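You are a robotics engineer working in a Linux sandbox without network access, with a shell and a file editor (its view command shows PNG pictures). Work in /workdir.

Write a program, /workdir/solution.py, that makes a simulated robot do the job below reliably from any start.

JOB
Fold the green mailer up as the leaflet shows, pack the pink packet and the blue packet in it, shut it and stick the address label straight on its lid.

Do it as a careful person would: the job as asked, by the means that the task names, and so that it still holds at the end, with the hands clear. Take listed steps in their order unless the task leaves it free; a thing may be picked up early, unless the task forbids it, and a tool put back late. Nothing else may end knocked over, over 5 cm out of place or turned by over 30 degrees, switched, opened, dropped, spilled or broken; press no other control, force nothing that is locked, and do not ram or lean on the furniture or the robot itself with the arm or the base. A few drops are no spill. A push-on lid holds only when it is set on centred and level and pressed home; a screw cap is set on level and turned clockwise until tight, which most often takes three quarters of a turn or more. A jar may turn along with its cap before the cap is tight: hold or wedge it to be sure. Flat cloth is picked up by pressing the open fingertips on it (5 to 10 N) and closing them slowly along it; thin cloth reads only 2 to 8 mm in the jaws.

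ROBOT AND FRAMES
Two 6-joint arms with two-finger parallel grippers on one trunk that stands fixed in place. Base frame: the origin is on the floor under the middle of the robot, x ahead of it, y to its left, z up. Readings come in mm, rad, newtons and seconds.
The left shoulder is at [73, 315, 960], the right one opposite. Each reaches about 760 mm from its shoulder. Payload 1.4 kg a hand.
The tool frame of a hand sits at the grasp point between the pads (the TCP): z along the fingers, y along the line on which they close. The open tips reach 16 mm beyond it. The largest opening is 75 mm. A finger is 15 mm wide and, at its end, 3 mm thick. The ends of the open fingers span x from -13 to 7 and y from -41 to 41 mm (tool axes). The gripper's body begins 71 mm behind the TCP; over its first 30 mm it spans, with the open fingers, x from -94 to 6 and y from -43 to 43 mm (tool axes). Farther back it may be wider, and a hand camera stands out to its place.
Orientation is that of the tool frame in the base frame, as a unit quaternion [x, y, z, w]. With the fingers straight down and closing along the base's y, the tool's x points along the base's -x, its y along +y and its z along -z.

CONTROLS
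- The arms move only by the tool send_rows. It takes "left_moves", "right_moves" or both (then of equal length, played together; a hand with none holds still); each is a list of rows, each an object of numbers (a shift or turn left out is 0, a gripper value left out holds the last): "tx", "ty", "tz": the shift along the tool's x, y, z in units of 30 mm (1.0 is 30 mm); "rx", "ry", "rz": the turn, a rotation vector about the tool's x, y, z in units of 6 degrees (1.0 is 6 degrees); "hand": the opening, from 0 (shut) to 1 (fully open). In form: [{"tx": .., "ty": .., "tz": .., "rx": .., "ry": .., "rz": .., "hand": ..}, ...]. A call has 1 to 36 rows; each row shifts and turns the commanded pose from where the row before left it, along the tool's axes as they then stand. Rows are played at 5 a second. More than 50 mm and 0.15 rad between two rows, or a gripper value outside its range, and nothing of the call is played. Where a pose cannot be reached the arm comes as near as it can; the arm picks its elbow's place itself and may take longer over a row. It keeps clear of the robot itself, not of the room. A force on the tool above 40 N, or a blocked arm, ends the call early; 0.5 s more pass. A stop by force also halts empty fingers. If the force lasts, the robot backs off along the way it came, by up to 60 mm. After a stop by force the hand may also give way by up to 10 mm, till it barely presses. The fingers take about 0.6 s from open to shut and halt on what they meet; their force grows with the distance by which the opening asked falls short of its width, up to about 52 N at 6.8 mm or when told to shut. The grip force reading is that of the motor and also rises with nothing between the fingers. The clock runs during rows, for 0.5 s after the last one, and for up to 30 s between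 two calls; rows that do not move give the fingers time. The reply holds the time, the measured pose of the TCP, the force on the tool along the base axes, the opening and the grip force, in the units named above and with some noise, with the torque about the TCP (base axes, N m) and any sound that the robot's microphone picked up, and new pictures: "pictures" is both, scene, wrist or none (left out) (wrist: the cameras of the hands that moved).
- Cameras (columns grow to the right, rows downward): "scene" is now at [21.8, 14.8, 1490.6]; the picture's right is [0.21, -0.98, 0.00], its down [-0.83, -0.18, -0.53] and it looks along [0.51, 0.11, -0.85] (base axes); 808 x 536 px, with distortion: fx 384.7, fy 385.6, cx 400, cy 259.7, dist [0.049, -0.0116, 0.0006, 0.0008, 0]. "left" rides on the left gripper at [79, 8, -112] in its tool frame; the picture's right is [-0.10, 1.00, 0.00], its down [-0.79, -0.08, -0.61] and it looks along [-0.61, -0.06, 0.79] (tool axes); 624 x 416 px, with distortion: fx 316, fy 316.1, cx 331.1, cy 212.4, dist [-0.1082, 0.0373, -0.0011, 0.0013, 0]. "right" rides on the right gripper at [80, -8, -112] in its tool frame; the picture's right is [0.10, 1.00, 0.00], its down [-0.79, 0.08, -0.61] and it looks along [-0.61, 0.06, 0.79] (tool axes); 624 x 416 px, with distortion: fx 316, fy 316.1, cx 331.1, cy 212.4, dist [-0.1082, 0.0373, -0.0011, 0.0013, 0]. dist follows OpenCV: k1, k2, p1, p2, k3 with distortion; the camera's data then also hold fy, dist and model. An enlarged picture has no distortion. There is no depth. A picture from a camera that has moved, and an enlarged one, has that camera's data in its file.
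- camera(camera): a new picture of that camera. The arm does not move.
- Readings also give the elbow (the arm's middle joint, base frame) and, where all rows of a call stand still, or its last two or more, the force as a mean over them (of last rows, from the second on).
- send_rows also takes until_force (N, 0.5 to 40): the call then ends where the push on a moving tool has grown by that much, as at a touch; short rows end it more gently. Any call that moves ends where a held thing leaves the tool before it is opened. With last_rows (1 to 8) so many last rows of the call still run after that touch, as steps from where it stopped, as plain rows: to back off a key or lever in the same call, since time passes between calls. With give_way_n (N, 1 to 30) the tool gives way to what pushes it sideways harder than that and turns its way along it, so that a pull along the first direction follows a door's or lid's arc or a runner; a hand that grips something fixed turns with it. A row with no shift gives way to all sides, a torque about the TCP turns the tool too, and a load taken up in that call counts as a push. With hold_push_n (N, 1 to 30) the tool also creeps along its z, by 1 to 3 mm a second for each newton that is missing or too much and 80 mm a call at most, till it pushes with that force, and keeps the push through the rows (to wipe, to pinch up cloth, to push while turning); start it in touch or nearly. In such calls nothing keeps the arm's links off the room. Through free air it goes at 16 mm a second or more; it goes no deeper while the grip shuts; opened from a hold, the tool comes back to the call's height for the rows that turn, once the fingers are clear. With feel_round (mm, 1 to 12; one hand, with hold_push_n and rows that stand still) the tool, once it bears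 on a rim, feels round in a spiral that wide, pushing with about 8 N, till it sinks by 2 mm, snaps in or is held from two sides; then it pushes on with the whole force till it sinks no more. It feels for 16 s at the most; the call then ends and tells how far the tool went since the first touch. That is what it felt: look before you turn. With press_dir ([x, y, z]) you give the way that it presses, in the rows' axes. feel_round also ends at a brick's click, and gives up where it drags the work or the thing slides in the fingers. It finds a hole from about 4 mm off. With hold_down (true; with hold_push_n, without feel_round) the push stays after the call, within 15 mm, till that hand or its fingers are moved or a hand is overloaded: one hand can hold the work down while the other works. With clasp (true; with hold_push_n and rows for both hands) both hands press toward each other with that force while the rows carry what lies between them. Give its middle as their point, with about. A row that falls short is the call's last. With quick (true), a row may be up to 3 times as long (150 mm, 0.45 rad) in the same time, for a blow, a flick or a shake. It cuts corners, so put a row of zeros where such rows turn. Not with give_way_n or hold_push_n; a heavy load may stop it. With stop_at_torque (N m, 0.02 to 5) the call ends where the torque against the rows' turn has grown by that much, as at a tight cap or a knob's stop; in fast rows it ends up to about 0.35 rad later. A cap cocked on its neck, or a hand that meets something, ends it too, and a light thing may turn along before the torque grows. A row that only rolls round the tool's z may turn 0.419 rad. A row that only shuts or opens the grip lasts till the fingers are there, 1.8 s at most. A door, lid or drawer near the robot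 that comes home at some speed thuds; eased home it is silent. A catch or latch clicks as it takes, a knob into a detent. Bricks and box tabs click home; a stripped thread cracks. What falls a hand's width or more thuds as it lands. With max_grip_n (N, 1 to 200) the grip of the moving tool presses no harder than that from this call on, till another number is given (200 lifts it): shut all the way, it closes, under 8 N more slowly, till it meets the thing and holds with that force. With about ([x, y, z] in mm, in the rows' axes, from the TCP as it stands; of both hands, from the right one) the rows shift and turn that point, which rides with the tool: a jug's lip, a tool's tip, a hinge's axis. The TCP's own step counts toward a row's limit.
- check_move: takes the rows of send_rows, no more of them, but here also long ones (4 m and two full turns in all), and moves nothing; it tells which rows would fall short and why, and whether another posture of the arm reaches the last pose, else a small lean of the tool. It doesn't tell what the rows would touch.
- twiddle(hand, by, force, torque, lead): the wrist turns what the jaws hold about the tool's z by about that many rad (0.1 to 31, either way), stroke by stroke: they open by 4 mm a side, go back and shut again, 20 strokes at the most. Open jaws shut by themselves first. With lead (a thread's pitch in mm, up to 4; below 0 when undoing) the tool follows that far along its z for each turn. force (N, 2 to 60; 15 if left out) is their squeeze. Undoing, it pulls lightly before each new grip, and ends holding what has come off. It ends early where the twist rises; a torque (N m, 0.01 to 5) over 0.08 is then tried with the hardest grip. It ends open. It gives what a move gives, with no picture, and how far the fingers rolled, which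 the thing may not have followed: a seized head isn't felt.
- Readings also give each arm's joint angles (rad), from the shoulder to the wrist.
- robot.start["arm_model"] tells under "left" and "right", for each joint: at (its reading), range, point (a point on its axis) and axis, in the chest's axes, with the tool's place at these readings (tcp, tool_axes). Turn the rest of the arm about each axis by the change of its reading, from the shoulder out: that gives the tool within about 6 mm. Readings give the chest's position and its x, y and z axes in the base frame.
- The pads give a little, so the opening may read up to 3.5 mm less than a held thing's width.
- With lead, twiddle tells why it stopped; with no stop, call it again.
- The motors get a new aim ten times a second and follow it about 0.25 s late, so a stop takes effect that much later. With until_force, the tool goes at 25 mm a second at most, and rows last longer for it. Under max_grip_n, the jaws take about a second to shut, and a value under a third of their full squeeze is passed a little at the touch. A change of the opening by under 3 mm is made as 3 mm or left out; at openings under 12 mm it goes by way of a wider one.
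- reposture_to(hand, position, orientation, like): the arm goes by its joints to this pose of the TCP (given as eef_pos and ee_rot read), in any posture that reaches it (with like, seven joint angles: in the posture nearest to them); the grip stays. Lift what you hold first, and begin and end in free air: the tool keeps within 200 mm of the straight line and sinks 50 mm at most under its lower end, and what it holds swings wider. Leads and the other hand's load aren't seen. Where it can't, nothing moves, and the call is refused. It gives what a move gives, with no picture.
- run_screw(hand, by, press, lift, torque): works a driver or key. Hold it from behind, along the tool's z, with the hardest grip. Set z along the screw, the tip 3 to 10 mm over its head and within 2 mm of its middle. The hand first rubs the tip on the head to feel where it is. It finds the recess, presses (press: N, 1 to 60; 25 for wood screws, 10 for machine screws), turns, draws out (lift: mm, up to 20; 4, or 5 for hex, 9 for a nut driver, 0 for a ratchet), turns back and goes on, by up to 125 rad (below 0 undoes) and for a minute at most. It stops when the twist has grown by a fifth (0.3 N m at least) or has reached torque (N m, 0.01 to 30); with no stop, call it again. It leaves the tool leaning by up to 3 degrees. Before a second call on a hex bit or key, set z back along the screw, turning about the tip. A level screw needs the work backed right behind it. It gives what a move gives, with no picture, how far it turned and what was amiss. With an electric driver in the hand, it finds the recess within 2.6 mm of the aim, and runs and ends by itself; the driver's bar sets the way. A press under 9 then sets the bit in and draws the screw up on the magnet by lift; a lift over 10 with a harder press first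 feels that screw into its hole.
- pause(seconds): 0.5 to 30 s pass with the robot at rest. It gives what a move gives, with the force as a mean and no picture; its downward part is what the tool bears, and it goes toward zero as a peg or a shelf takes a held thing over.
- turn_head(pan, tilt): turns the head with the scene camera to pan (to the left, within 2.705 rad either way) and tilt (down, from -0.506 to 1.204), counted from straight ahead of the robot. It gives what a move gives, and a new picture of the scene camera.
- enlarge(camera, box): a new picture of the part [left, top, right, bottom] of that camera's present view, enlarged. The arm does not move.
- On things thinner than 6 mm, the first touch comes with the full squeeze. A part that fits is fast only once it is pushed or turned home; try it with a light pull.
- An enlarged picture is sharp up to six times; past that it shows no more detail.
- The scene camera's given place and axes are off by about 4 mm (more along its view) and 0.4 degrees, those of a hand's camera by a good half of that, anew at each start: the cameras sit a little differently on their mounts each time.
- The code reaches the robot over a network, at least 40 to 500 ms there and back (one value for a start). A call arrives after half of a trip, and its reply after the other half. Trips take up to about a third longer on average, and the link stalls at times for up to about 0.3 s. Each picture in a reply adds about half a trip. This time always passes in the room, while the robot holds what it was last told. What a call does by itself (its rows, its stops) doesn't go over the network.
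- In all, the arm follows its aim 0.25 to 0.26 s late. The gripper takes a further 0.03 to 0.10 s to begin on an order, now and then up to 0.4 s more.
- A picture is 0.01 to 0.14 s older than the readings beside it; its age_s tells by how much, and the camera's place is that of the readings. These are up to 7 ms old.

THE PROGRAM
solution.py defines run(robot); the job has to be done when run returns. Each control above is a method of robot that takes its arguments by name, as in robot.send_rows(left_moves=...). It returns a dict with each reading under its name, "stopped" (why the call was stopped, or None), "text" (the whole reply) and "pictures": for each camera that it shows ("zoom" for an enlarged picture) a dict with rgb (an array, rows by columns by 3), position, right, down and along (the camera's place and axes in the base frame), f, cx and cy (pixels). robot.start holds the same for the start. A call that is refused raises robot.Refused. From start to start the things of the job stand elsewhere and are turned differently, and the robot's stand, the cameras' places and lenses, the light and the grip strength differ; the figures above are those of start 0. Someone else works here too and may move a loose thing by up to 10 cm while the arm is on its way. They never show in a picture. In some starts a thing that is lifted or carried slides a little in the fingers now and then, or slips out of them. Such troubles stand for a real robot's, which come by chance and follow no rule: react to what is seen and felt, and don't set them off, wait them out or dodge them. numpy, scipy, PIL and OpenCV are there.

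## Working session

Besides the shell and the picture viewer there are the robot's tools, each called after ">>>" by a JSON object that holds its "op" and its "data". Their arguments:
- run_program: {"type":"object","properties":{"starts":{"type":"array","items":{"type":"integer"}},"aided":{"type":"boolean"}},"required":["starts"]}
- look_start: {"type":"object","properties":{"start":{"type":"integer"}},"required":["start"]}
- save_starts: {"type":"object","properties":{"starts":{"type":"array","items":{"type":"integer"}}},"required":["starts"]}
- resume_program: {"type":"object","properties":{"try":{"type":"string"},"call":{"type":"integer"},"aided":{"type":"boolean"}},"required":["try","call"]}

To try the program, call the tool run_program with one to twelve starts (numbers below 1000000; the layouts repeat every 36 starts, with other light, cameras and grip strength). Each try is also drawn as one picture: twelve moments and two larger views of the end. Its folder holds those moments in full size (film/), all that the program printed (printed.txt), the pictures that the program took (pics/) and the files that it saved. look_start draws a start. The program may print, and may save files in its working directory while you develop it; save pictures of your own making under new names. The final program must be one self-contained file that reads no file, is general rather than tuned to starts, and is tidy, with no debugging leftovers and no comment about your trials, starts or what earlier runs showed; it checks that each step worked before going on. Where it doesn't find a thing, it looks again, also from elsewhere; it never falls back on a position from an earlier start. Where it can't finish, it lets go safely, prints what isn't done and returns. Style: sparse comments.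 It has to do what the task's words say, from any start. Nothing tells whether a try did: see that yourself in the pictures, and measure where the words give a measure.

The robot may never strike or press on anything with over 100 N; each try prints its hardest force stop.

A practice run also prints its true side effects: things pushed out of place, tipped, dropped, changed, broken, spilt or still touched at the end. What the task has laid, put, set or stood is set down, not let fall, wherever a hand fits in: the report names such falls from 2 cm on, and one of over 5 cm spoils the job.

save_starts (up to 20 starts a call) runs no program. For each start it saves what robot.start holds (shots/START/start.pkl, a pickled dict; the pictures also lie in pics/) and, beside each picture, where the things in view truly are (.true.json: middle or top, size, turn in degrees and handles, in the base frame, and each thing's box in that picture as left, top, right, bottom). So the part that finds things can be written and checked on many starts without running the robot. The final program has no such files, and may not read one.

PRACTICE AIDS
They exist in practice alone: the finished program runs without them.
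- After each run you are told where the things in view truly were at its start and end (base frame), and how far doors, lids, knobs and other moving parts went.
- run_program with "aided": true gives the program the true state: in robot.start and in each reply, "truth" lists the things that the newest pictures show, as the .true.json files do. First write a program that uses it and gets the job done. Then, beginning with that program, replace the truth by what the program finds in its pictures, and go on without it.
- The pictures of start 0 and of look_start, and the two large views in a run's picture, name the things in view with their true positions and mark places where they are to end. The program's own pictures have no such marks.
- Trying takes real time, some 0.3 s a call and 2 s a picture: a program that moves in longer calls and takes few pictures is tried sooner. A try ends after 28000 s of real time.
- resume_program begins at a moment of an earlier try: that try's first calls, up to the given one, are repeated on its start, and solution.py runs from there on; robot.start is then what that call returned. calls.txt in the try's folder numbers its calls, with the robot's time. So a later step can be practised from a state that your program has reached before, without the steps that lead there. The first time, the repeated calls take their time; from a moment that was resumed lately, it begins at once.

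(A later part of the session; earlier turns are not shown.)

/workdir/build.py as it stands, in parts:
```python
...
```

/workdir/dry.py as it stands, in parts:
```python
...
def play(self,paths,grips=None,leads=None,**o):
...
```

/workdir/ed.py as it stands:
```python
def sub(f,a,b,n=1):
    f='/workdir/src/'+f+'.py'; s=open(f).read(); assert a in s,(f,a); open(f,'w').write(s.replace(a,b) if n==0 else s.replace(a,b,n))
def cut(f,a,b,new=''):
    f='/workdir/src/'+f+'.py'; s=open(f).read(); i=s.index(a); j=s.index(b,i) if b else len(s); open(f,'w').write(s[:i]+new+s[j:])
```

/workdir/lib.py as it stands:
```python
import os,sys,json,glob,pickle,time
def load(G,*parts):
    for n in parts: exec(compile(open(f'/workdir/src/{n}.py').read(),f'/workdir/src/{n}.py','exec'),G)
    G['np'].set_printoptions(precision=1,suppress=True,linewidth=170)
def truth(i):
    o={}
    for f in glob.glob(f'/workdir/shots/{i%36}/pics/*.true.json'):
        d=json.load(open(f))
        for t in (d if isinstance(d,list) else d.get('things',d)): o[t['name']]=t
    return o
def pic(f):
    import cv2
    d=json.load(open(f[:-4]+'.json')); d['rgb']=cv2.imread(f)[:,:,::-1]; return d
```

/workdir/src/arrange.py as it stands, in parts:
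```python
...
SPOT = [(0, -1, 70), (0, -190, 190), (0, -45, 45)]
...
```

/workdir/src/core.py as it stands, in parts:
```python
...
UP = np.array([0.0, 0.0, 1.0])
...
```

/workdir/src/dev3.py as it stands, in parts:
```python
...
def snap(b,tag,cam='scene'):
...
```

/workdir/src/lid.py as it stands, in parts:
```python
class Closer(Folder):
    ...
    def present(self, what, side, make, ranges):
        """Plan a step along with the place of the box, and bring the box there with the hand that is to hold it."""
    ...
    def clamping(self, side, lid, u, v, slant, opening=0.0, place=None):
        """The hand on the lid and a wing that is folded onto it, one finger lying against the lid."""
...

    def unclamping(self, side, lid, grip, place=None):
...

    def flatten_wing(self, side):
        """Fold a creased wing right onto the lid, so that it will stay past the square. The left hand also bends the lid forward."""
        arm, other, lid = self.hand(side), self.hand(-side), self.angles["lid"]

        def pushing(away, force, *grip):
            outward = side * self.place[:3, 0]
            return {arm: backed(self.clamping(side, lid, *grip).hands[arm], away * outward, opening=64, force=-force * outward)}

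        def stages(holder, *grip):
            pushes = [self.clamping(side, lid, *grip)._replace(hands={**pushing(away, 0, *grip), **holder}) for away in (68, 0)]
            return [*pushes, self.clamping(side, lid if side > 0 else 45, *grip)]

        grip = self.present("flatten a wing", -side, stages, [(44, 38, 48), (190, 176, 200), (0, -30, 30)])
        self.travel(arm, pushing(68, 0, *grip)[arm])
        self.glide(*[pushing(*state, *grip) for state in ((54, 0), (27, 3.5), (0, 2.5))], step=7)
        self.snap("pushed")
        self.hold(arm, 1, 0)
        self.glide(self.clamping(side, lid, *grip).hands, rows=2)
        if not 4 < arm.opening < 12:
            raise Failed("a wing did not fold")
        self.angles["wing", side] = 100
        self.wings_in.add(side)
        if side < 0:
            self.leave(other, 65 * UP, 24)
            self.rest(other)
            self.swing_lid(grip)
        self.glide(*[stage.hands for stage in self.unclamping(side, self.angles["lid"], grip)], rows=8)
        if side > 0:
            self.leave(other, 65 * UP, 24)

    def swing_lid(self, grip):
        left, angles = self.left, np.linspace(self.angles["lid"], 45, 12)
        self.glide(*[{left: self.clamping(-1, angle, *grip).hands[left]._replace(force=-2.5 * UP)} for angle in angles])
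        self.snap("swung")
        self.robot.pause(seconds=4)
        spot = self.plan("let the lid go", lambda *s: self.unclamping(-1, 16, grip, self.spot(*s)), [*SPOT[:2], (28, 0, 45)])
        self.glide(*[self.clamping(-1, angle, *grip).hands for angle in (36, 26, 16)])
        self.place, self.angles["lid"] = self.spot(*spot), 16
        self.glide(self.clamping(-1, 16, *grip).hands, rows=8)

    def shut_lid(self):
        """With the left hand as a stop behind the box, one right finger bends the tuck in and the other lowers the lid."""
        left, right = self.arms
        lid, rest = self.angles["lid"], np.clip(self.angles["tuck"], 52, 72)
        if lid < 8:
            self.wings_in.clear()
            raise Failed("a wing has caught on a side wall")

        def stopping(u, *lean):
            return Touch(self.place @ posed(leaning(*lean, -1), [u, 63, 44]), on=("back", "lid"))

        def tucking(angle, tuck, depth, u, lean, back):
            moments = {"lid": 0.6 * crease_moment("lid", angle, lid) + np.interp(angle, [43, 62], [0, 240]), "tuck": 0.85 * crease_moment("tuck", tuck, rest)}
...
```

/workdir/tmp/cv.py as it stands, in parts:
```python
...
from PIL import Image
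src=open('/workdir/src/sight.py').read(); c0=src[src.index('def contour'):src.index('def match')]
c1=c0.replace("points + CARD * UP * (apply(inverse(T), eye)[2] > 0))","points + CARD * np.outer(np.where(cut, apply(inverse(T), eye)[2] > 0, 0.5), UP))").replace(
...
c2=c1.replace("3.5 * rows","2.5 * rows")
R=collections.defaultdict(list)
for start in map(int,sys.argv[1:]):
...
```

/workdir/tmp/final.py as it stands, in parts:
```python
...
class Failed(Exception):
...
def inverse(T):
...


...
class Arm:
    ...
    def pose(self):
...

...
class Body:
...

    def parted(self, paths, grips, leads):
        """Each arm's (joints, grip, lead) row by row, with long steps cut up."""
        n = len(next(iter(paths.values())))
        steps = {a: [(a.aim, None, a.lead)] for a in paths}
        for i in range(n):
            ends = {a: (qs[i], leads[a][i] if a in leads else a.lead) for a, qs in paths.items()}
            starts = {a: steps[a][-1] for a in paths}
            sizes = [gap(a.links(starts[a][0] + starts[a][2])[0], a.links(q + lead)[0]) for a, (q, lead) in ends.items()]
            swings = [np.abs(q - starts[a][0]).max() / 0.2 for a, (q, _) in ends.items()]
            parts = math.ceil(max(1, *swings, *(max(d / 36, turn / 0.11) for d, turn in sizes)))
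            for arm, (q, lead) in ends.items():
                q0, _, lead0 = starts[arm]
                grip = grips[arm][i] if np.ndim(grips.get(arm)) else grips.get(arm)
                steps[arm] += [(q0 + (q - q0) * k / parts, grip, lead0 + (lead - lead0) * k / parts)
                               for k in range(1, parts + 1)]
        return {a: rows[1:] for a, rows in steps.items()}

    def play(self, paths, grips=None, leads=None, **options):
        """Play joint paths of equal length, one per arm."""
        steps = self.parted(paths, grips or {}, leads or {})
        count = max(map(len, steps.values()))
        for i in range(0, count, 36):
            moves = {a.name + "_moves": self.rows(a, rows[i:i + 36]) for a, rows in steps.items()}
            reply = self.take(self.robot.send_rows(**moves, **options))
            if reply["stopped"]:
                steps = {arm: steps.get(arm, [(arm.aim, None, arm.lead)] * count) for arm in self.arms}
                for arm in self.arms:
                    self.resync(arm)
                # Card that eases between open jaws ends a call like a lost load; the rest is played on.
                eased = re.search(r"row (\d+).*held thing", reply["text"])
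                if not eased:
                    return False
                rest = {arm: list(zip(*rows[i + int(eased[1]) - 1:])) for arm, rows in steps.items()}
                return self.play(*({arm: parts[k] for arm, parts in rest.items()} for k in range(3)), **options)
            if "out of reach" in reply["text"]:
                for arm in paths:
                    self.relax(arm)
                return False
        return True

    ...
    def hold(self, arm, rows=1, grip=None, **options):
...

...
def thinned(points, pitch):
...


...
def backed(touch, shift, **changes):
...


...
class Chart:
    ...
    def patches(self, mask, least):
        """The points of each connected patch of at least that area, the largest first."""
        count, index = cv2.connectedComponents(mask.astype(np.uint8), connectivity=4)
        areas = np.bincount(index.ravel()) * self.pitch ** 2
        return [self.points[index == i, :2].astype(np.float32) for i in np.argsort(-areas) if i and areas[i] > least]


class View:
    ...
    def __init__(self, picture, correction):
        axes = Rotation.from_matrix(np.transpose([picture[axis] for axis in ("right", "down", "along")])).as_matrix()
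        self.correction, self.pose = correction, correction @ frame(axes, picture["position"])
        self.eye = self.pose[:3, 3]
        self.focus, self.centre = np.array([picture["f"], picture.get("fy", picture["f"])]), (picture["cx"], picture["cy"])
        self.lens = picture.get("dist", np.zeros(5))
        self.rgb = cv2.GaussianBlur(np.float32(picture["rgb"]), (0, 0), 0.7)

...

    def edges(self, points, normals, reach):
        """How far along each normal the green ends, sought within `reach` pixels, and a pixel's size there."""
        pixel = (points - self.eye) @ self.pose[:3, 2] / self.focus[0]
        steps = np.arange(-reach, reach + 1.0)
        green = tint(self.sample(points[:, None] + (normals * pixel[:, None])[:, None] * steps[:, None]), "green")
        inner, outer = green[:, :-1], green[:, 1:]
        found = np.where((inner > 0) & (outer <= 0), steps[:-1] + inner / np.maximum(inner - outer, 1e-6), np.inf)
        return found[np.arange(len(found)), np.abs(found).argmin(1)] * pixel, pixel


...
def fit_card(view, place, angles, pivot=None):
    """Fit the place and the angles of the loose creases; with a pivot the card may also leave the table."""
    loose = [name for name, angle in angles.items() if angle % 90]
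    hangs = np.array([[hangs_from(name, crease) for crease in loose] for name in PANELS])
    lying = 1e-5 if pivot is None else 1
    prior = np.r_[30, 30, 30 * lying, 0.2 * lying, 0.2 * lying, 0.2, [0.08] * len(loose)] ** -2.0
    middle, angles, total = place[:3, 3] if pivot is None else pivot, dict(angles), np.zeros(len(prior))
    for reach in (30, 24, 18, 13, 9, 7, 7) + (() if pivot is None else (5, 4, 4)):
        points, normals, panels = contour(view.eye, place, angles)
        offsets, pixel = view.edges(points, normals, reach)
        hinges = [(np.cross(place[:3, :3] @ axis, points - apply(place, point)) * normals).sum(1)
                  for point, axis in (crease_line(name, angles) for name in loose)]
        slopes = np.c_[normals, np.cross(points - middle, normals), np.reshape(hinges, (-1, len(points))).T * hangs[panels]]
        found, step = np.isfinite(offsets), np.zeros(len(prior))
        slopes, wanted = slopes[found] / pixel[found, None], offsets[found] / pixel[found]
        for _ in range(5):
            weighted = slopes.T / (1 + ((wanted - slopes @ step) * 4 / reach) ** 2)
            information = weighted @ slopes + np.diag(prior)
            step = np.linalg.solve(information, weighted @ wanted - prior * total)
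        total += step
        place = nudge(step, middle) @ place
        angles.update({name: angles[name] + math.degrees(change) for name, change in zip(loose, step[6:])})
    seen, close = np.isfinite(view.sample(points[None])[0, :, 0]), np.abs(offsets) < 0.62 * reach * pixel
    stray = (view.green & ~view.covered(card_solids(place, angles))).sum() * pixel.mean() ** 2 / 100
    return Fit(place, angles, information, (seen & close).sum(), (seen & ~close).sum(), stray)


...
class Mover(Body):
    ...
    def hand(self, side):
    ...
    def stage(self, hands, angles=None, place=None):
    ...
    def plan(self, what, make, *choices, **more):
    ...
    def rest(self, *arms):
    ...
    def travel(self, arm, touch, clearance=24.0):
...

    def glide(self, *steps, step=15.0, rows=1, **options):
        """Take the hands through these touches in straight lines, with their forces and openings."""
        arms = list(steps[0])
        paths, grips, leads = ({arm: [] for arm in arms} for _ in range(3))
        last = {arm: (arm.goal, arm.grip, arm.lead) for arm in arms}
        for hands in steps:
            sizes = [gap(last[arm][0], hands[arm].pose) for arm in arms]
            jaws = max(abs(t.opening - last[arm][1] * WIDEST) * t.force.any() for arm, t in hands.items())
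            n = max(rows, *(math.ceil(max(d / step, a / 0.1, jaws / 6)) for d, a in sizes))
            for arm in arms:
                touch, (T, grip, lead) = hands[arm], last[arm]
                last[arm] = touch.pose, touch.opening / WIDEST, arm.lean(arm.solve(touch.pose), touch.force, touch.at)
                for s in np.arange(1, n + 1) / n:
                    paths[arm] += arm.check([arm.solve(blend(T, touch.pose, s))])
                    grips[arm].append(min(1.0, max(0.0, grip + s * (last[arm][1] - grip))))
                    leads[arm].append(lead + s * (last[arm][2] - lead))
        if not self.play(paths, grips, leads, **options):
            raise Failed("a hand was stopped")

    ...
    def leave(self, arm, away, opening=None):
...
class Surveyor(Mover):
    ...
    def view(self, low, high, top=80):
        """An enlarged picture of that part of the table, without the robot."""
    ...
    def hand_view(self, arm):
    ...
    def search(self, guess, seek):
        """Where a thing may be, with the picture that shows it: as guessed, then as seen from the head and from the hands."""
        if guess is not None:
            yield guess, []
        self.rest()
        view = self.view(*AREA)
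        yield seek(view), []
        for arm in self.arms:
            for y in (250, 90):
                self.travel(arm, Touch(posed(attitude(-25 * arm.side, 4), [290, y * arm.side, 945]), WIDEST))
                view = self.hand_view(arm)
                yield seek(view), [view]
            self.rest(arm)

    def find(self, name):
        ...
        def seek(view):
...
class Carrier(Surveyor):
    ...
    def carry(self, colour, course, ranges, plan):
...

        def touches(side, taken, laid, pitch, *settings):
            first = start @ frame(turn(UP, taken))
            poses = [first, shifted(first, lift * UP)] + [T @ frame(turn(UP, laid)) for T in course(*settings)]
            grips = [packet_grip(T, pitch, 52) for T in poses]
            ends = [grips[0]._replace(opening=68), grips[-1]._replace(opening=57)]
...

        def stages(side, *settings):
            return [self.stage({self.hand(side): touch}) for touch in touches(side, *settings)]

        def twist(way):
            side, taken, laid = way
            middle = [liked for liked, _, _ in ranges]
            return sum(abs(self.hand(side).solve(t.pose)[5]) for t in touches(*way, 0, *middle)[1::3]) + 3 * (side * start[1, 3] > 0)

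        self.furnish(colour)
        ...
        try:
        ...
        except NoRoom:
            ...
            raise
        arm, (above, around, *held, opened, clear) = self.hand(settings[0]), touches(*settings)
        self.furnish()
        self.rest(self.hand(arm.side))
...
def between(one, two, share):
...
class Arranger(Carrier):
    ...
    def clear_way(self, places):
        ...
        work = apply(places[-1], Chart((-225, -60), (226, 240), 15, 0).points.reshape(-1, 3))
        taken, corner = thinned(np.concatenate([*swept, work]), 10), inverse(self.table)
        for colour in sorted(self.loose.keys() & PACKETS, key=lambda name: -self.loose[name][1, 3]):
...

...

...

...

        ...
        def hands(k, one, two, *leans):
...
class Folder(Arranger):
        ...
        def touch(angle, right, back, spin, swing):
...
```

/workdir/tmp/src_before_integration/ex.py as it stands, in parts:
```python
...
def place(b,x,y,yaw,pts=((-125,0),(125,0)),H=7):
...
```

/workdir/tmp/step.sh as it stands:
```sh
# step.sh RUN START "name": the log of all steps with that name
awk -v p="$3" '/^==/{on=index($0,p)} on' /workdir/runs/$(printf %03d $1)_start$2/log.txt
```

```bash
cd /workdir && python3 - <<'E'
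s=open('tmp/cv.py').read()
a=s.index("src=open"); b=s.index("R=collections")
s=s[:a]+'''import textwrap
src=open('/workdir/src/sight.py').read(); c0=textwrap.dedent(src[src.index('    def edges'):src.index('def panel_rim')])+'View.edges=edges'
c1,c2=[c0.replace("pixel = (points - self.eye) @ self.pose[:3, 2] / self.focus[0]","pixel = np.maximum((points - self.eye) @ self.pose[:3, 2] / self.focus[0], %s)"%k) for k in(0.75,0.9)]
'''+s[b:]
open('tmp/cv2.py','w').write(s)
E
python3 tmp/cv2.py 102 74 81 98 101 241 77
```

```text
Traceback (most recent call last):
  File "/workdir/tmp/cv2.py", line 1, in <module>
    exec(open('/workdir/ck.py').read())
    ~~~~^^^^^^^^^^^^^^^^^^^^^^^^^^^^^^^
  File "<string>", line 5, in <module>
  File "/workdir/lib.py", line 3, in load
    for n in parts: exec(compile(open(f'/workdir/src/{n}.py').read(),f'/workdir/src/{n}.py','exec'),G)
                    ~~~~^^^^^^^^^^^^^^^^^^^^^^^^^^^^^^^^^^^^^^^^^^^^^^^^^^^^^^^^^^^^^^^^^^^^^^^^^^^^^^
  File "/workdir/src/core.py", line 7, in <module>
    import cv2
  File "/workdir/tmp/cv2.py", line 1, in <module>
    exec(open('/workdir/ck.py').read())
    ~~~~^^^^^^^^^^^^^^^^^^^^^^^^^^^^^^^
  File "<string>", line 5, in <module>
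  File "/workdir/lib.py", line 3, in load
    for n in parts: exec(compile(open(f'/workdir/src/{n}.py').read(),f'/workdir/src/{n}.py','exec'),G)
                    ~~~~^^^^^^^^^^^^^^^^^^^^^^^^^^^^^^^^^^^^^^^^^^^^^^^^^^^^^^^^^^^^^^^^^^^^^^^^^^^^^^
  File "/workdir/src/shape.py", line 58, in <module>
    PANEL_POINTS = {name: panel_points(panel[3]) for name, panel in PANELS.items()}
                          ~~~~~~~~~~~~^^^^^^^^^^
  File "/workdir/src/shape.py", line 52, in panel_points
    if cv2.pointPolygonTest(outline, (float(u), float(v)), False) > 0]
       ^^^^^^^^^^^^^^^^^^^^
AttributeError: module 'cv2' has no attribute 'pointPolygonTest' (consider renaming '/workdir/tmp/cv2.py' if it has the same name as a library you intended to import)
```

```bash
cd /workdir && mv tmp/cv2.py tmp/floor.py; rm -rf tmp/__pycache__; python3 tmp/floor.py 102 74 81 98 101 241 77
```

```text
lift the front wall    340  0(max  0) xy -0.0  0.1 b  0.0 f  0.0 l  0.0 | 340  0(max  0) xy -0.0  0.1 b  0.0 f  0.0 l  0.0 | 340  0(max  0) xy -0.1  0.1 b  0.0 f  0.0 l  0.0
fold the left back ear 420  4(max  8) xy  0.3  0.1 b  0.3 f -0.0 l -0.5 | 420  4(max  8) xy  0.3  0.1 b  0.3 f -0.0 l -0.5 | 420  4(max  8) xy  0.3  0.1 b  0.3 f -0.0 l -0.6
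bend the right side up 409  5(max  8) xy  0.3 -0.0 b  0.1 f -0.0 l -0.1 | 409  5(max  8) xy  0.3 -0.0 b  0.1 f -0.0 l -0.1 | 409  5(max  8) xy  0.3 -0.0 b  0.1 f -0.0 l -0.1
lock the left side     371  9(max 29) xy  0.4 -0.3 b  0.0 f  0.0 l -0.0 | 371  9(max 29) xy  0.4 -0.3 b  0.0 f  0.0 l -0.0 | 372  8(max 22) xy  0.4 -0.3 b -0.0 f  0.0 l  0.1
pack the pink packet   325 15(max 30) xy  0.2  0.3 b  0.0 f  0.0 l -0.0 | 325 15(max 30) xy  0.2  0.3 b  0.0 f  0.0 l  0.0 | 333  7(max 13) xy  0.2  0.2 b  0.0 f  0.0 l  0.1
crease the right wing  323 16(max 32) xy  0.1  0.3 b  0.0 f  0.0 l -0.0 | 323 16(max 32) xy  0.1  0.3 b  0.0 f  0.0 l  0.0 | 331  8(max 13) xy  0.1  0.2 b  0.0 f  0.0 l  0.1
tuck the lid in        299 23(max 43) xy  0.0 -0.9 b  0.0 f  0.0 l -0.0 | 310 12(max 16) xy -0.1 -0.7 b  0.0 f  0.0 l  0.2 | 318  3(max  7) xy -0.2 -0.7 b  0.0 f  0.0 l  0.3
take the label         252 51(max 70) xy -0.2 -1.3 b  0.0 f  0.0 l  0.0 | 289 13(max 20) xy -0.1 -0.9 b  0.0 f  0.0 l  0.0 | 296  6(max 17) xy -0.1 -0.8 b  0.0 f  0.0 l  0.0
```

```bash
cd /workdir && cat > tmp/e.py <<'E'
exec(open('/workdir/ed.py').read())
sub('sight','''    def edges(self, points, normals, reach):
        """How far along each normal the green ends, sought within `reach` pixels, and a pixel's size there."""
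        pixel = (points - self.eye) @ self.pose[:3, 2] / self.focus[0]
''','''    def pixel_size(self, points):
        return (points - self.eye) @ self.pose[:3, 2] / self.focus[0]

    def edges(self, points, normals, reach):
        """How far along each normal the green ends, sought within `reach` steps, and the length of a step there."""
        pixel = np.maximum(self.pixel_size(points), 0.8)
''')
sub('sight','* pixel.mean() ** 2 / 100','* view.pixel_size(points).mean() ** 2 / 100')
sub('sight','self.correction, self.pose = correction, correction @','self.pose = correction @')
sub('sight','count, index = cv2.connectedComponents','_, index = cv2.connectedComponents')
sub('arrange','taken, corner = thinned(np.concatenate([*swept, work]), 10), inverse(self.table)','taken = thinned(np.concatenate([*swept, work]), 10)')
sub('pack','def touches(side, taken, laid, pitch, *settings):','def touches(taken, laid, pitch, *settings):')
sub('pack','for touch in touches(side, *settings)]','for touch in touches(*settings)]')
sub('pack','''            side, taken, laid = way
''','''            side, *turns = way
''')
sub('pack','touches(*way, 0, *middle)','touches(*turns, 0, *middle)')
sub('pack','touches(*settings)\n','touches(*settings[1:])\n')
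sub('survey','''                view = self.hand_view(arm)
                yield seek(view), [view]
            self.rest(arm)
''','''                view = self.hand_view(arm)
                self.rest(arm)
                yield seek(view), [view]
''')
E
python3 tmp/e.py; grep -n "\.correction" src/*.py *.py tmp/*.py | head -3; sed -n '/def lift_front/,/def raise_front/p' src/fold.py; grep -h "plan lift the front" runs/09[56]*/log.txt | sort | uniq -c | sort -rn | head -20; grep -h -B4 "passed its limit" runs/09[0-6]*/log.txt | grep "plan lift" -A1 | cut -c1-120
```

```text
solution.py:644:        self.correction, self.pose = correction, correction @ frame(axes, picture["position"])
tmp/e.py:13:sub('sight','self.correction, self.pose = correction, correction @','self.pose = correction @')
tmp/final.py:650:        self.correction, self.pose = correction, correction @ frame(axes, picture["position"])
    def lift_front(self):
        """With one fingertip pressed on the base and the other against the front wall's edge, tip the hand till the crease gives."""
        def spanning(tilt, finger, v, height, push, side, u, lean):
            at = TIP + [0, side * finger * 36.5, 0]
            pose = self.place @ posed(turn([-1, 0, 0], tilt) @ leaning(lean, 0, 90, side), [side * u, v, height + 5 * abs(sin(lean))], at)
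            return {self.hand(side): Touch(pose, 72, -push * UP, at, ("base", "front"))}

        states = (-6, 1, -131, 44, 0), (-2.5, -1, -45, 3, 23), (29, -1, -45, 3, 23)
        way = self.prepare("lift the front wall", lambda *s: [self.stage(spanning(*state, *s)) for state in states],
                           [(45, 28, 65), (0, -10, 30)], ways=[(1,), (-1,)])
        arm = self.hand(way[0])
        self.approach(arm, spanning(-6, 1, -131, 4, 0, *way)[arm], 40 * UP, self.glance)
        self.glide(spanning(-6, 1, -130, 0, 0.5, *way), spanning(-6, 1, -118, 0.5, 0, *way), step=2)
        self.settle(arm, tries=1)
        self.snap("nudged", arm.name)
        level = spanning(*states[1], *way)[arm]
        self.glide({arm: backed(level, NONE)}, {arm: level._replace(at=0.83 * level.at + 0.17 * TIP)}, rows=4)
        self.hold(arm, 3, 0, max_grip_n=14)
        self.snap("shut", arm.name)
        if arm.opening < 55:
            raise Failed("the finger missed the front wall's edge")
        with suppress(Failed):
            self.glide(*[{arm: spanning(tilt, *states[2][1:], *way)[arm]._replace(opening=0)} for tilt in range(2, 30, 3)])
        self.snap("tipped", arm.name)
        self.hold(arm, 2, 1)
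        self.glide(spanning(24, -1, -45, 6, 0, *way), spanning(10, -1, -52, 55, 0, *way), rows=3, max_grip_n=200)
        self.angles["front"] = 10

    def raise_front(self):
     14   plan lift the front wall [1, 45, 0] {}
      2   plan lift the front wall [1, 47, -10] {}
      2   plan lift the front wall [1, 45, -3] {}
      1   plan lift the front wall [1, 51, 22] {}
      1   plan lift the front wall [1, 48, -10] {}
      1   plan lift the front wall [1, 45, 3] {}
      1   plan lift the front wall [1, 45, 2] {}
      1   plan lift the front wall [1, 45, -9] {}
      1   plan lift the front wall [1, 45, -8] {}
      1   plan lift the front wall [1, 45, -2] {}
      1   plan lift the front wall [1, 45, -1] {}
      1   plan lift the front wall [1, 45, -10] {}
      1   plan lift the front wall [1, 44, -7] {}
      1   plan lift the front wall [1, 44, -10] {}
      1   plan lift the front wall [1, 43, -10] {}
  plan lift the front wall [1, 45, 0] {}
  glance s047 222 1 [383, 5, 740] -85 true [387, 8, 742] -84 front=8
--
  plan lift the front wall [1, 46, 7] {}
  glance s047 258 1 [395, 66, 740] -88 true [388, 69, 743] -88 tilt 2 front=2(-5)
--
  plan lift the front wall [1, 45, -8] {}
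  glance s045 223 1 [365, -102, 740] -91 true [367, -98, 742] -90 front=9
--
  plan lift the front wall [1, 45, 0] {}
  glance s039 218 4 [389, -9, 740] -90 true [390, -9, 741] -90 
```

```bash
cd /workdir && cat > tmp/e.py <<'E'
exec(open('/workdir/ed.py').read())
sub('core','def parted(self, paths, grips, leads):','def parted(self, paths, grips, leads, pace):')
sub('core','for d, turn in sizes)))','for d, turn in sizes)) / pace)')
sub('core','def play(self, paths, grips=None, leads=None, **options):','def play(self, paths, grips=None, leads=None, pace=1, **options):')
sub('core','self.parted(paths, grips or {}, leads or {})','self.parted(paths, grips or {}, leads or {}, pace)')
sub('core','self.robot.send_rows(**moves, **options)','self.robot.send_rows(**moves, quick=pace > 1, **options)')
sub('core','for k in range(3)), **options)','for k in range(3)), pace, **options)')
sub('mover','def glide(self, *steps, step=15.0, rows=1, **options):','def glide(self, *steps, step=15.0, rows=1, pace=1, **options):')
sub('mover','math.ceil(max(d / step, a / 0.1, jaws / 6))','math.ceil(max(d / step, a / 0.1, jaws / 6) / pace)')
sub('mover','self.play(paths, grips, leads, **options)','self.play(paths, grips, leads, pace, **options)')
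cut('lid','    def flatten_wing','    def shut_lid','''    def flatten_wing(self, side):
        """Fold a creased wing right onto the lid, so briefly that it will stay just past the square."""
        arm, other, lid = self.hand(side), self.hand(-side), self.angles["lid"]

        def pushing(away, force, *grip):
            outward = side * self.place[:3, 0]
            return {arm: backed(self.clamping(side, lid, *grip).hands[arm], away * outward, opening=64, force=-force * outward)}

        def stages(holder, *grip):
            pushes = [self.clamping(side, lid, *grip)._replace(hands={**pushing(away, 0, *grip), **holder}) for away in (68, 0)]
            return [*pushes, self.clamping(side, lid if side > 0 else SWING, *grip)]

        grip = self.present("flatten a wing", -side, stages, [(44, 38, 48), (190, 176, 200), (0, -30, 30)])
        self.travel(arm, pushing(68, 0, *grip)[arm])
        self.glide(*[pushing(*state, *grip) for state in ((54, 0), (27, 3.5), (0, 2.5))], step=7)
        self.snap("pushed")
        self.glide(self.clamping(side, lid, *grip, 30).hands, rows=3)
        self.snap("half")
        if arm.opening > 36:
            raise Failed("a wing did not fold")
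        self.angles["wing", side] = 95
        if side > 0:
            self.glide(*[self.clamping(side, lid, *grip, opening).hands for opening in (0, 0, 0, 0, 0, 36)], rows=3)
        else:
            self.leave(other, 65 * UP, 24)
            self.rest(other)
            self.snap("alone")
            self.swing_lid(grip)
        self.wings_in.add(side)
        self.glide(*[stage.hands for stage in self.unclamping(side, self.angles["lid"], grip)], rows=8)
        if side > 0:
            self.leave(other, 65 * UP, 24)

    def swing_lid(self, grip):
        """While the left hand squeezes its wing, it bends the lid forward and slides the box to where it can let go."""
        angles = [*np.linspace(self.angles["lid"], SWING, 9), SWING, *np.linspace(SWING, 14, 5)]

        def stages(*spot):
            places = [between(self.place, self.spot(*spot), share) for share in np.linspace(0, 1, len(angles))]
            swing = [self.clamping(-1, angle, *grip, place=place) for angle, place in zip(angles, places)]
            return [*swing, self.clamping(-1, 14, *grip, 36, places[-1]), *self.unclamping(-1, 14, grip, places[-1])]

        spot = self.plan("let the lid go", stages, [*SPOT[:2], (28, 0, 45)])
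        shut, *swing, eased, _, _ = (stage.hands[self.left] for stage in stages(*spot))
        pressed = [touch._replace(force=-2.5 * UP) for touch in swing]
        self.glide(*[{self.left: touch} for touch in (shut, *pressed, eased._replace(opening=18), eased)], pace=2.2)
        self.place, self.angles["lid"] = self.spot(*spot), 14
        self.snap("swung")

''')
s=open('/workdir/src/lid.py').read(); open('/workdir/src/lid.py','w').write('SWING = 52\n\n\n'+s)
sub('lid','if lid < 8:','if lid < 5:')
E
python3 tmp/e.py; for s in 98:21 102:20 74:22 77:22; do grep "^== .*left wing in" runs/096_start${s%:*}/log.txt; done; for st in 98 102 74 77 81; do k=$(grep "^== .*left wing in" runs/096_start$st/log.txt | cut -d' ' -f2); python3 dry.py 96:$st:$k 2>&1 | grep -v "^  look\|glance" | cut -c1-170 | head -8;  sh tmp/step.sh 96 $st "left wing in" | grep plan; done
```

```text
== 21 fold the left wing in | call 632 t 1184.8 real 2136 cpu 57
== 20 fold the left wing in | call 703 t 1484.2 real 2478 cpu 89
== 22 fold the left wing in | call 656 t 1279.4 real 2260 cpu 84
== 22 fold the left wing in | call 742 t 1598.3 real 2703 cpu 121
== fold the left wing in [401, 174, 740] -93 0 s cpu 0
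  plan flatten a wing [25, -190, 2, 10, 30, 47, 179, 5] {}
Traceback (most recent call last):
  File "/workdir/dry.py", line 90, in <module>
    try: b=restore(Fake(LAYOUT),f'/workdir/runs/{int(CK[0]):03d}_start{CK[1]}/ck_{CK[2]}.pkl') if len(CK)>1 else Worker(Fake(LAYOUT)); b.work(); print('DONE %.0f s cpu %.
                                                                                                                                       ~~~~~~^^
  File "/workdir/src/main.py", line 62, in work
    action()
== fold the left wing in [370, 171, 740] -94 0 s cpu 0
  plan flatten a wing [26, -190, 0, 10, 30, 47, 177, 6] {}
Traceback (most recent call last):
  File "/workdir/dry.py", line 90, in <module>
    try: b=restore(Fake(LAYOUT),f'/workdir/runs/{int(CK[0]):03d}_start{CK[1]}/ck_{CK[2]}.pkl') if len(CK)>1 else Worker(Fake(LAYOUT)); b.work(); print('DONE %.0f s cpu %.
                                                                                                                                       ~~~~~~^^
  File "/workdir/src/main.py", line 62, in work
    action()
== fold the left wing in [397, 138, 740] -100 0 s cpu 0
  plan flatten a wing [47, -190, 2, 10, 30, 48, 176, 7] {}
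Traceback (most recent call last):
  File "/workdir/dry.py", line 90, in <module>
    try: b=restore(Fake(LAYOUT),f'/workdir/runs/{int(CK[0]):03d}_start{CK[1]}/ck_{CK[2]}.pkl') if len(CK)>1 else Worker(Fake(LAYOUT)); b.work(); print('DONE %.0f s cpu %.
                                                                                                                                       ~~~~~~^^
  File "/workdir/src/main.py", line 62, in work
    action()
== fold the left wing in [369, 158, 740] -93 0 s cpu 0
  plan flatten a wing [45, -94, 7, 30, 20, 46, 176, 9] {'left joints': (1, 3), 'left fingers': (6, 3)}
Traceback (most recent call last):
  File "/workdir/dry.py", line 90, in <module>
    try: b=restore(Fake(LAYOUT),f'/workdir/runs/{int(CK[0]):03d}_start{CK[1]}/ck_{CK[2]}.pkl') if len(CK)>1 else Worker(Fake(LAYOUT)); b.work(); print('DONE %.0f s cpu %.
                                                                                                                                       ~~~~~~^^
  File "/workdir/src/main.py", line 62, in work
    action()
== fold the left wing in [367, 161, 740] -93 0 s cpu 0
  plan flatten a wing [29, -118, 3, 10, 30, 48, 176, 10] {'left joints': (3, 3)}
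Traceback (most recent call last):
  File "/workdir/dry.py", line 90, in <module>
    try: b=restore(Fake(LAYOUT),f'/workdir/runs/{int(CK[0]):03d}_start{CK[1]}/ck_{CK[2]}.pkl') if len(CK)>1 else Worker(Fake(LAYOUT)); b.work(); print('DONE %.0f s cpu %.
                                                                                                                                       ~~~~~~^^
  File "/workdir/src/main.py", line 62, in work
    action()
```

```bash
cd /workdir && python3 dry.py 96:98:21 2>&1 | tail -8 | cut -c1-200; grep -n "def send_rows" -A14 dry.py | cut -c1-220; grep -n "def play" -A6 dry.py | cut -c1-200
```

```text
    self.travel(arm, backed(touch, away))
    ~~~~~~~~~~~^^^^^^^^^^^^^^^^^^^^^^^^^^
  File "/workdir/src/mover.py", line 93, in travel
    if not self.play({arm: arm.check(path)}, {arm: grips}, {arm: np.zeros((len(path), 6))}):
           ~~~~~~~~~^^^^^^^^^^^^^^^^^^^^^^^^^^^^^^^^^^^^^^^^^^^^^^^^^^^^^^^^^^^^^^^^^^^^^^^
  File "/workdir/dry.py", line 34, in play
    st=self.parted(paths,grips or{},leads or{}); n=len(next(iter(st.values()))); ROWS[0]+=n*.2+.8
TypeError: Body.parted() missing 1 required positional argument: 'pace'
33:def play(self,paths,grips=None,leads=None,**o):
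34-    st=self.parted(paths,grips or{},leads or{}); n=len(next(iter(st.values()))); ROWS[0]+=n*.2+.8
35-    for a in paths:
36-        if self.sightings:
37-            w={}
38-            for i,(q,g,lead) in enumerate(st[a]):
39-                o=self.hand(a.side); op=(a.grip if g is None else g)*WIDEST; m=margins(self.stage({a:Touch(a.true_pose(q),op),o:Touch(o.true_pose(st[o][i][0]) if o in st else o.goal,o.grip*WIDEST)}
```

```bash
cd /workdir && sed -i 's/def play(self,paths,grips=None,leads=None,\*\*o):/def play(self,paths,grips=None,leads=None,pace=1,**o):/; s/leads or{}); n=len/leads or{},pace); n=len/; s/ROWS\[0\]+=n\*.2+.8/ROWS[0]+=n*.2+.8; pace>1 and print("  quick rows",n)/' dry.py && cat > tmp/e.py <<'E'
exec(open('/workdir/ed.py').read())
sub('lid','''            self.glide(*[self.clamping(side, lid, *grip, opening).hands for opening in (0, 0, 0, 0, 0, 36)], rows=3)
''','''            self.glide(self.clamping(side, lid, *grip).hands, rows=3)
            self.hold(arm, 3)
''')
E
python3 tmp/e.py; for st in 98 102 74 77 81; do k=$(grep "^== .*left wing in" runs/096_start$st/log.txt | cut -d' ' -f2); python3 dry.py 96:$st:$k 2>&1 | grep -v "^  look\|glance" | cut -c1-170 | head -8; done
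```

```text
== fold the left wing in [401, 174, 740] -93 0 s cpu 0
  plan flatten a wing [25, -190, 2, 10, 30, 47, 179, 5] {}
Could not fold the left wing in: a wing did not fold.
STOPPED a wing did not fold flatten_wing:107
== fold the left wing in [370, 171, 740] -94 0 s cpu 0
  plan flatten a wing [26, -190, 0, 10, 30, 47, 177, 6] {}
Could not fold the left wing in: a wing did not fold.
STOPPED a wing did not fold flatten_wing:107
== fold the left wing in [397, 138, 740] -100 0 s cpu 0
  plan flatten a wing [47, -190, 2, 10, 30, 48, 176, 7] {}
Could not fold the left wing in: a wing did not fold.
STOPPED a wing did not fold flatten_wing:107
== fold the left wing in [369, 158, 740] -93 0 s cpu 0
  plan flatten a wing [45, -94, 7, 30, 20, 46, 176, 9] {'left joints': (1, 3), 'left fingers': (6, 3)}
Could not fold the left wing in: a wing did not fold.
STOPPED a wing did not fold flatten_wing:107
== fold the left wing in [367, 161, 740] -93 0 s cpu 0
  plan flatten a wing [29, -118, 3, 10, 30, 48, 176, 10] {'left joints': (3, 3)}
  route left 26 [0, 8, 5, 1]
Could not fold the left wing in: a wing did not fold.
STOPPED a wing did not fold flatten_wing:107
```

```bash
cd /workdir && grep -n "opening" dry.py | cut -c1-260
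```

```text
13:    sol=[(apply(t.pose,V),(200,140,90) if a.side>0 else (90,140,220)) for a,t in st.hands.items() for V in hand_shape(t.opening).solids]+[(V,(170,170,170)) for V in b.room.solids[4:] if V[:,2].max()<900]
49:        a.q=a.aim+FLEX*a.lead/(1/STIFFNESS+FLEX); a.opening=Any(); a.read=a.links(a.q)[0]
```

```bash
cd /workdir && sed -i 's/        if arm.opening > 36:/        if not 20 < arm.opening < 36:/' src/lid.py; for st in 98 102 74 77 81; do k=$(grep "^== .*left wing in" runs/096_start$st/log.txt | cut -d' ' -f2); python3 dry.py 96:$st:$k 2>&1 | grep -v "^  look\|glance" | cut -c1-170 | head -8 | tail -n +3; done; python3 build.py @96.77:22 "-take the label"
```

```text
  plan let the lid go [40, -190, 15] {}
  quick rows 17
ROW TOO LONG 17.263428377812176 0.15809617488206135
ROW TOO LONG 10.253313951979944 0.1838086401733045
ROW TOO LONG 10.344155103203246 0.18419104695490024
ROW TOO LONG 10.443470069252987 0.1846355964806999
  plan let the lid go [30, -190, 0] {}
  quick rows 17
ROW TOO LONG 16.841066073343267 0.15795163453075536
ROW TOO LONG 10.88694393102175 0.1837974088679107
ROW TOO LONG 11.03629672427783 0.18400029511330948
ROW TOO LONG 11.141745969814748 0.1842862892245608
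  plan let the lid go [54, -190, 1] {}
  quick rows 17
ROW TOO LONG 16.86650510632374 0.15520558490154604
ROW TOO LONG 10.514105863919808 0.18362146399267643
ROW TOO LONG 10.650907599581437 0.18366380452787728
ROW TOO LONG 10.732406437515674 0.18372641716817736
  plan let the lid go [69, -87, 1] {'left fingers': (6, 14)}
  quick rows 17
ROW TOO LONG 12.972099444098129 0.15924812200461694
ROW TOO LONG 8.936324331865434 0.18273952494078727
ROW TOO LONG 9.055158590912125 0.1829913931296002
ROW TOO LONG 9.20421568452352 0.183272130329291
  route left 26 [0, 8, 5, 1]
  plan let the lid go [70, -93, 0] {}
  quick rows 17
ROW TOO LONG 12.828973195523746 0.16004663655988116
ROW TOO LONG 8.406425517554313 0.1827484213946929
ROW TOO LONG 8.488209826028976 0.18276486805484884
resume /workdir/runs/096_start77 call 742
```

```bash
cd /workdir && cat > tmp/e.py <<'E'
exec(open('/workdir/ed.py').read())
cut('lid','    def swing_lid','    def shut_lid','''    def swing_lid(self, grip):
        """While the left hand squeezes its wing, it bends the lid forward and slides the box to where it can let go."""
        def returning(*spot):
            places = [between(self.place, self.spot(*spot), share) for share in (0, 0.1, 0.4, 0.75, 1)]
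            back = [self.clamping(-1, angle, *grip, place=place) for angle, place in zip(np.linspace(SWING, 14, 5), places)]
            eased = [self.clamping(-1, 14, *grip, opening, places[-1]) for opening in (18, 36)]
            return [*back, *eased, *self.unclamping(-1, 14, grip, places[-1])]

        spot = self.plan("let the lid go", returning, [*SPOT[:2], (28, 0, 45)])
        forward = [self.clamping(-1, angle, *grip) for angle in np.linspace(self.angles["lid"], SWING, 9)]
        touches = [stage.hands[self.left] for stage in forward + returning(*spot)[:-2]]
        touches[1:-2] = [touch._replace(force=-2.5 * UP) for touch in touches[1:-2]]
        self.glide(*[{self.left: touch} for touch in touches], pace=2.2)
        self.place, self.angles["lid"] = self.spot(*spot), 14
        self.snap("swung")

''')
E
python3 tmp/e.py; for st in 98 102 74 77 81; do k=$(grep "^== .*left wing in" runs/096_start$st/log.txt | cut -d' ' -f2); MORE=1 python3 dry.py 96:$st:$k 2>&1 | grep -v "^  look\|glance\|TOO LONG" | cut -c1-170 | head -8 | tail -n +3; done; python3 build.py @96.77:22 "-take the label"
```

```text
  plan let the lid go [33, 12, 14] {}
  quick rows 20
== tuck the lid in [439, 12, 740] -76 52 s cpu 2
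  plan shut the lid [21, 35, -26, 54, 21, 101] {}
  home [ 0. -0.  0.] [-1.  1. -1.]
== take the label [439, 12, 740] -76 101 s cpu 3
  plan let the lid go [15, -172, 4] {}
  quick rows 16
== tuck the lid in [380, -172, 740] -86 52 s cpu 2
  plan shut the lid [18, 20, -26, 66, 11, 35] {}
  home [ 0. -0.  0.] [ 1. -2.  0.]
== take the label [380, -172, 740] -86 104 s cpu 5
  plan let the lid go [40, -13, 10] {}
  quick rows 19
== tuck the lid in [434, -13, 740] -80 50 s cpu 2
  plan shut the lid [19, 20, -26, 64, 18, 39] {}
  home [ 0. -0.  0.] [ 0. -1.  0.]
== take the label [434, -13, 740] -80 98 s cpu 3
  plan let the lid go [22, -56, 8] {'left joints': (1, 0), 'left fingers': (6, 5)}
  quick rows 16
== tuck the lid in [387, -56, 740] -82 51 s cpu 4
  plan shut the lid [18, 20, -26, 52, 22, 89] {}
  home [ 0. -0.  0.] [ 0.  1. -0.]
== take the label [387, -56, 740] -82 101 s cpu 6
  route left 26 [0, 8, 5, 1]
  plan let the lid go [14, -52, 9] {'left joints': (3, 0)}
  quick rows 16
== tuck the lid in [379, -52, 740] -81 51 s cpu 5
  plan shut the lid [18, 19, -26, 52, 19, 91] {}
  home [ 0. -0.  0.] [-1.  2. -2.]
resume /workdir/runs/096_start77 call 742
```

```bash
cd /workdir && python3 build.py @96.98:21 "-take the label"
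```

```text
resume /workdir/runs/096_start98 call 632
```

>>> {"op": "resume_program", "data": {"try": "096_start98", "call": 632, "aided": true}}

```text
start 98: the program ran to its end; ended at 1536 s after 257 calls; force stops 0; side effects: none; picture: runs/097_start98/film.png
truly, at the start (base frame, mm): green mailer middle [477.0, -65.0, 741.0], turned -118.0 degrees; pink packet middle [556.0, 313.0, 749.0], turned 113.0 degrees; green mailer inside top [481.0, -67.0, 743.0], turned -118.0 degrees; blue packet middle [649.0, 197.0, 749.0], turned -134.0 degrees; address label middle [544.0, -396.0, 815.0], turned -82.0 degrees; green mailer right front ear middle [346.0, -121.0, 741.0], turned to -0.0 degrees (shut 90.0, open 0.0); green mailer right wall top middle [404.0, -202.0, 741.0], turned to 0.0 degrees (shut 90.0, open 0.0); green mailer right outer wall middle [421.0, -171.0, 741.0], turned to -0.0 degrees (shut 90.0, open 0.0); green mailer right inner wall middle [388.0, -232.0, 741.0], turned to 0.0 degrees (shut 90.0, open 0.0); green mailer right back ear middle [503.0, -206.0, 741.0], turned to 0.0 degrees (shut 90.0, open 0.0); green mailer left front ear middle [452.0, 75.0, 741.0], turned to -0.0 degrees (shut 90.0, open 0.0); green mailer front wall middle [398.0, -23.0, 741.0], turned to 0.0 degrees (shut 90.0, open 0.0); green mailer back wall middle [557.0, -108.0, 741.0], turned to -0.0 degrees (shut 90.0, open 0.0); green mailer right lid wing middle [589.0, -239.0, 741.0], turned to 0.0 degrees (shut 90.0, open 0.0); green mailer left outer wall middle [534.0, 40.0, 741.0], turned to -0.0 degrees (shut 90.0, open 0.0); green mailer left wall top middle [551.0, 71.0, 741.0], turned to 0.0 degrees (shut 90.0, open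 0.0)
truly, at the end (base frame, mm): green mailer middle [331.0, -32.0, 741.0], turned -84.0 degrees; pink packet middle [343.0, -73.0, 752.0], turned -174.0 degrees; green mailer inside top [335.0, -32.0, 743.0], turned -84.0 degrees; blue packet middle [330.0, -5.0, 752.0], turned -176.0 degrees; address label middle [544.0, -396.0, 815.0], turned -82.0 degrees; green mailer right wall top middle [340.0, -117.0, 804.0], turned to 90.9 degrees (shut 90.0, open 0.0); teal swab middle [514.0, -557.0, 755.0], turned -4.0 degrees; label feeder middle [581.0, -391.0, 777.0], turned -82.0 degrees; teal swab middle [513.0, -582.0, 755.0], turned -4.0 degrees; green mailer right front ear middle [307.0, -120.0, 772.0], turned to 89.5 degrees (shut 90.0, open 0.0); green mailer right outer wall middle [341.0, -120.0, 773.0], turned to 89.6 degrees (shut 90.0, open 0.0); oil stained swab middle [511.0, -607.0, 755.0], turned -4.0 degrees; green mailer right inner wall middle [340.0, -113.0, 773.0], turned to 88.4 degrees (shut 90.0, open 0.0); green mailer right lid wing middle [340.0, -108.0, 779.0], turned to 92.7 degrees (shut 90.0, open 0.0); teal swab middle [509.0, -632.0, 755.0], turned -4.0 degrees; swab rest middle [509.0, -632.0, 747.0], turned -94.0 degrees
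truly, parts that move: green mailer right front ear turns from 90 (shut) to 0 (open) degrees: -0 at the start, -70 to 143.9 on the way, 89.5 at the end; green mailer right wall top turns from 90 (shut) to 0 (open) degrees: 0 at the start, -0.1 to 99 on the way, 90.9 at the end; green mailer right outer wall turns from 90 (shut) to 0 (open) degrees: -0 at the start, -0 to 90.4 on the way, 89.6 at the end; green mailer right inner wall turns from 90 (shut) to 0 (open) degrees: 0 at the start, 0 to 107.3 on the way, 88.4 at the end; green mailer right back ear turns from 90 (shut) to 0 (open) degrees: 0 at the start, -50.7 to 138.9 on the way, 89.5 at the end; green mailer left front ear turns from 90 (shut) to 0 (open) degrees: -0 at the start, -70 to 141.3 on the way, 89.5 at the end; green mailer front wall turns from 90 (shut) to 0 (open) degrees: 0 at the start, 0 to 158.5 on the way, 89.2 at the end; green mailer back wall turns from 90 (shut) to 0 (open) degrees: -0 at the start, -0 to 162.1 on the way, 91.2 at the end
```

```bash
cd /workdir; grep -v "^     [lr] miss" runs/097_start98/log.txt | cut -c1-190
```

```text
== 21 fold the left wing in | call 632 t 1184.8 real 0 cpu 1
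  plan flatten a wing [25, -190, 2, 10, 30, 47, 179, 5] {}
  glance s000 185 12 [401, 174, 740] -93 true [405, 176, 741] -93 
  glance s001 209 4 [400, -191, 740] -88 true [405, -188, 742] -88 
* s002 pushed [404, -189, 742] -89 Lw=132 lid=-33 tuck=57 open [63.6, 2.0]
* s003 half [404, -188, 742] -89 Lw=141 lid=-35 tuck=57 open [27.7, 2.0]
* s004 alone [406, -191, 742] -89 Lw=136 lid=-34 tuck=57 open [30.0, 0.0]
  plan let the lid go [33, 12, 14] {}
* s005 swung [442, -8, 741] -77 Lw=106 lid=8 tuck=57 open [35.9, 0.0]
  look s006 318 13 [437, -12, 740] -76 true [441, -9, 741] -76 Lw=97
== 22 tuck the lid in | call 659 t 1241.5 real 144 cpu 3
  plan shut the lid [17, 20, -26, 53, 19, 90] {}
  glance s007 272 13 [437, -12, 740] -76 true [441, -9, 741] -76 Lw=97 lid=8
  glance s008 255 9 [436, -13, 740] -75 true [440, -9, 741] -76 Lw=97 lid=8
* s009 tuck [434, -10, 741] -75 Lw=96 lid=47 tuck=94 open [0.0, 49.9]
* s010 tuck [424, -13, 741] -75 Lw=96 lid=31 tuck=125 open [0.0, 48.4]
* s011 free [418, -14, 741] -75 Lw=96 lid=17 tuck=83 open [0.0, 71.8]
FAILED the card does not follow the hand
* s012 failed [417, -14, 741] -75 Lw=96 lid=22 tuck=80 open [0.0, 72.9]
  look s013 133 114 [443, -9, 740] -77 true [416, -14, 741] -77 Lw=96 Rw=93(70) tuck=73(79)
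  look s014 133 118 [443, -9, 740] -77 true [416, -14, 741] -77 Lw=96 Rw=93(71) tuck=73(102)
  look s015 280 12 [412, -17, 740] -76 true [416, -14, 741] -77 Lw=96 Rw=93(82)
== 23 tuck the lid in | call 712 t 1308.0 real 277 cpu 6
  plan shut the lid [18, 20, -26, 52, 23, 88] {}
  glance s016 255 13 [412, -17, 740] -76 true [416, -14, 741] -77 Lw=96 Rw=93(82) lid=19
  glance s017 240 12 [412, -17, 740] -76 true [416, -14, 741] -77 Lw=96 Rw=93(82) lid=19
* s018 tuck [406, -17, 741] -76 Lw=96 lid=39 tuck=110 open [0.0, 49.5]
* s019 tuck [402, -17, 741] -76 Lw=96 lid=42 tuck=133 open [0.0, 49.9]
* s020 free [400, -18, 741] -76 Lw=96 lid=30 tuck=112 open [0.0, 70.6]
FAILED the card does not follow the hand
* s021 failed [394, -18, 741] -76 Lw=96 lid=31 tuck=114 open [0.0, 71.4]
  look s022 164 121 [414, -17, 740] -79 true [388, -21, 741] -79 Lw=96 Rw=93(74) tuck=78(103)
  look s023 166 120 [414, -17, 740] -79 true [388, -21, 741] -79 Lw=96 Rw=93(74) tuck=78(102)
  look s024 274 7 [383, -23, 740] -79 true [388, -21, 741] -79 Lw=96 Rw=93(84) tuck=78(83)
== 24 tuck the lid in | call 773 t 1379.8 real 435 cpu 8
  plan shut the lid [18, 20, -26, 54, 24, 74] {}
  glance s025 264 5 [383, -23, 740] -79 true [388, -21, 741] -79 Lw=96 Rw=93(84) lid=19
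  glance s026 238 6 [383, -23, 740] -79 true [387, -21, 741] -79 Lw=96 Rw=93(84) lid=19
* s027 tuck [375, -23, 741] -78 Lw=96 lid=40 tuck=107 open [0.0, 49.9]
!! 1412.4 stopped in row 1 (right hand): the held thing left the tool; the commanded pose is now the measured one
* s028 tuck [365, -24, 741] -79 Lw=96 lid=30 tuck=122 open [0.0, 50.3]
* s029 free [364, -24, 741] -78 Lw=96 lid=16 open [0.0, 72.5]
FAILED the card does not follow the hand
* s030 failed [364, -24, 741] -78 Lw=96 lid=16 tuck=84 open [0.0, 72.9]
  look s031 128 107 [378, -26, 740] -82 true [356, -28, 741] -82 Rw=93(76) tuck=78(102)
  look s032 129 106 [378, -25, 740] -82 true [356, -28, 741] -82 Rw=93(76) tuck=78(102)
  look s033 127 108 [378, -25, 740] -82 true [356, -28, 741] -82 Rw=93(76) tuck=78(103)
  look s034 127 107 [379, -25, 740] -82 true [356, -28, 741] -82 Rw=93(76) tuck=78(103)
  look s035 278 3 [352, -30, 740] -82 true [356, -28, 741] -82 Rw=93(85) tuck=78(84)
== 25 tuck the lid in | call 837 t 1465.2 real 615 cpu 12
  plan shut the lid [18, 20, -26, 54, 25, 74] {}
  glance s036 256 5 [352, -30, 740] -82 true [356, -28, 741] -82 Lw=96 Rw=93(85) lid=16
  glance s037 239 4 [351, -30, 740] -82 true [355, -28, 741] -82 Lw=96 Rw=93(85) lid=16
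* s038 tuck [344, -30, 741] -81 Lw=96 lid=40 tuck=105 open [0.0, 49.9]
* s039 tuck [344, -30, 741] -81 Lw=96 lid=48 tuck=133 open [0.0, 50.3]
* s040 free [340, -30, 741] -81 Lw=96 lid=68 tuck=104 open [0.0, 72.5]
* s041 pressed [331, -32, 742] -84 tilt 2 Lw=96 open [0.0, 72.5]
  home [4. 3. 1.] [ 0.  0. 14.]
  look s042 260 22 [327, -36, 740] -84 true [331, -32, 741] -84 
== 26 take the label | call 888 t 1532.2 real 741 cpu 12
UNTIL
```

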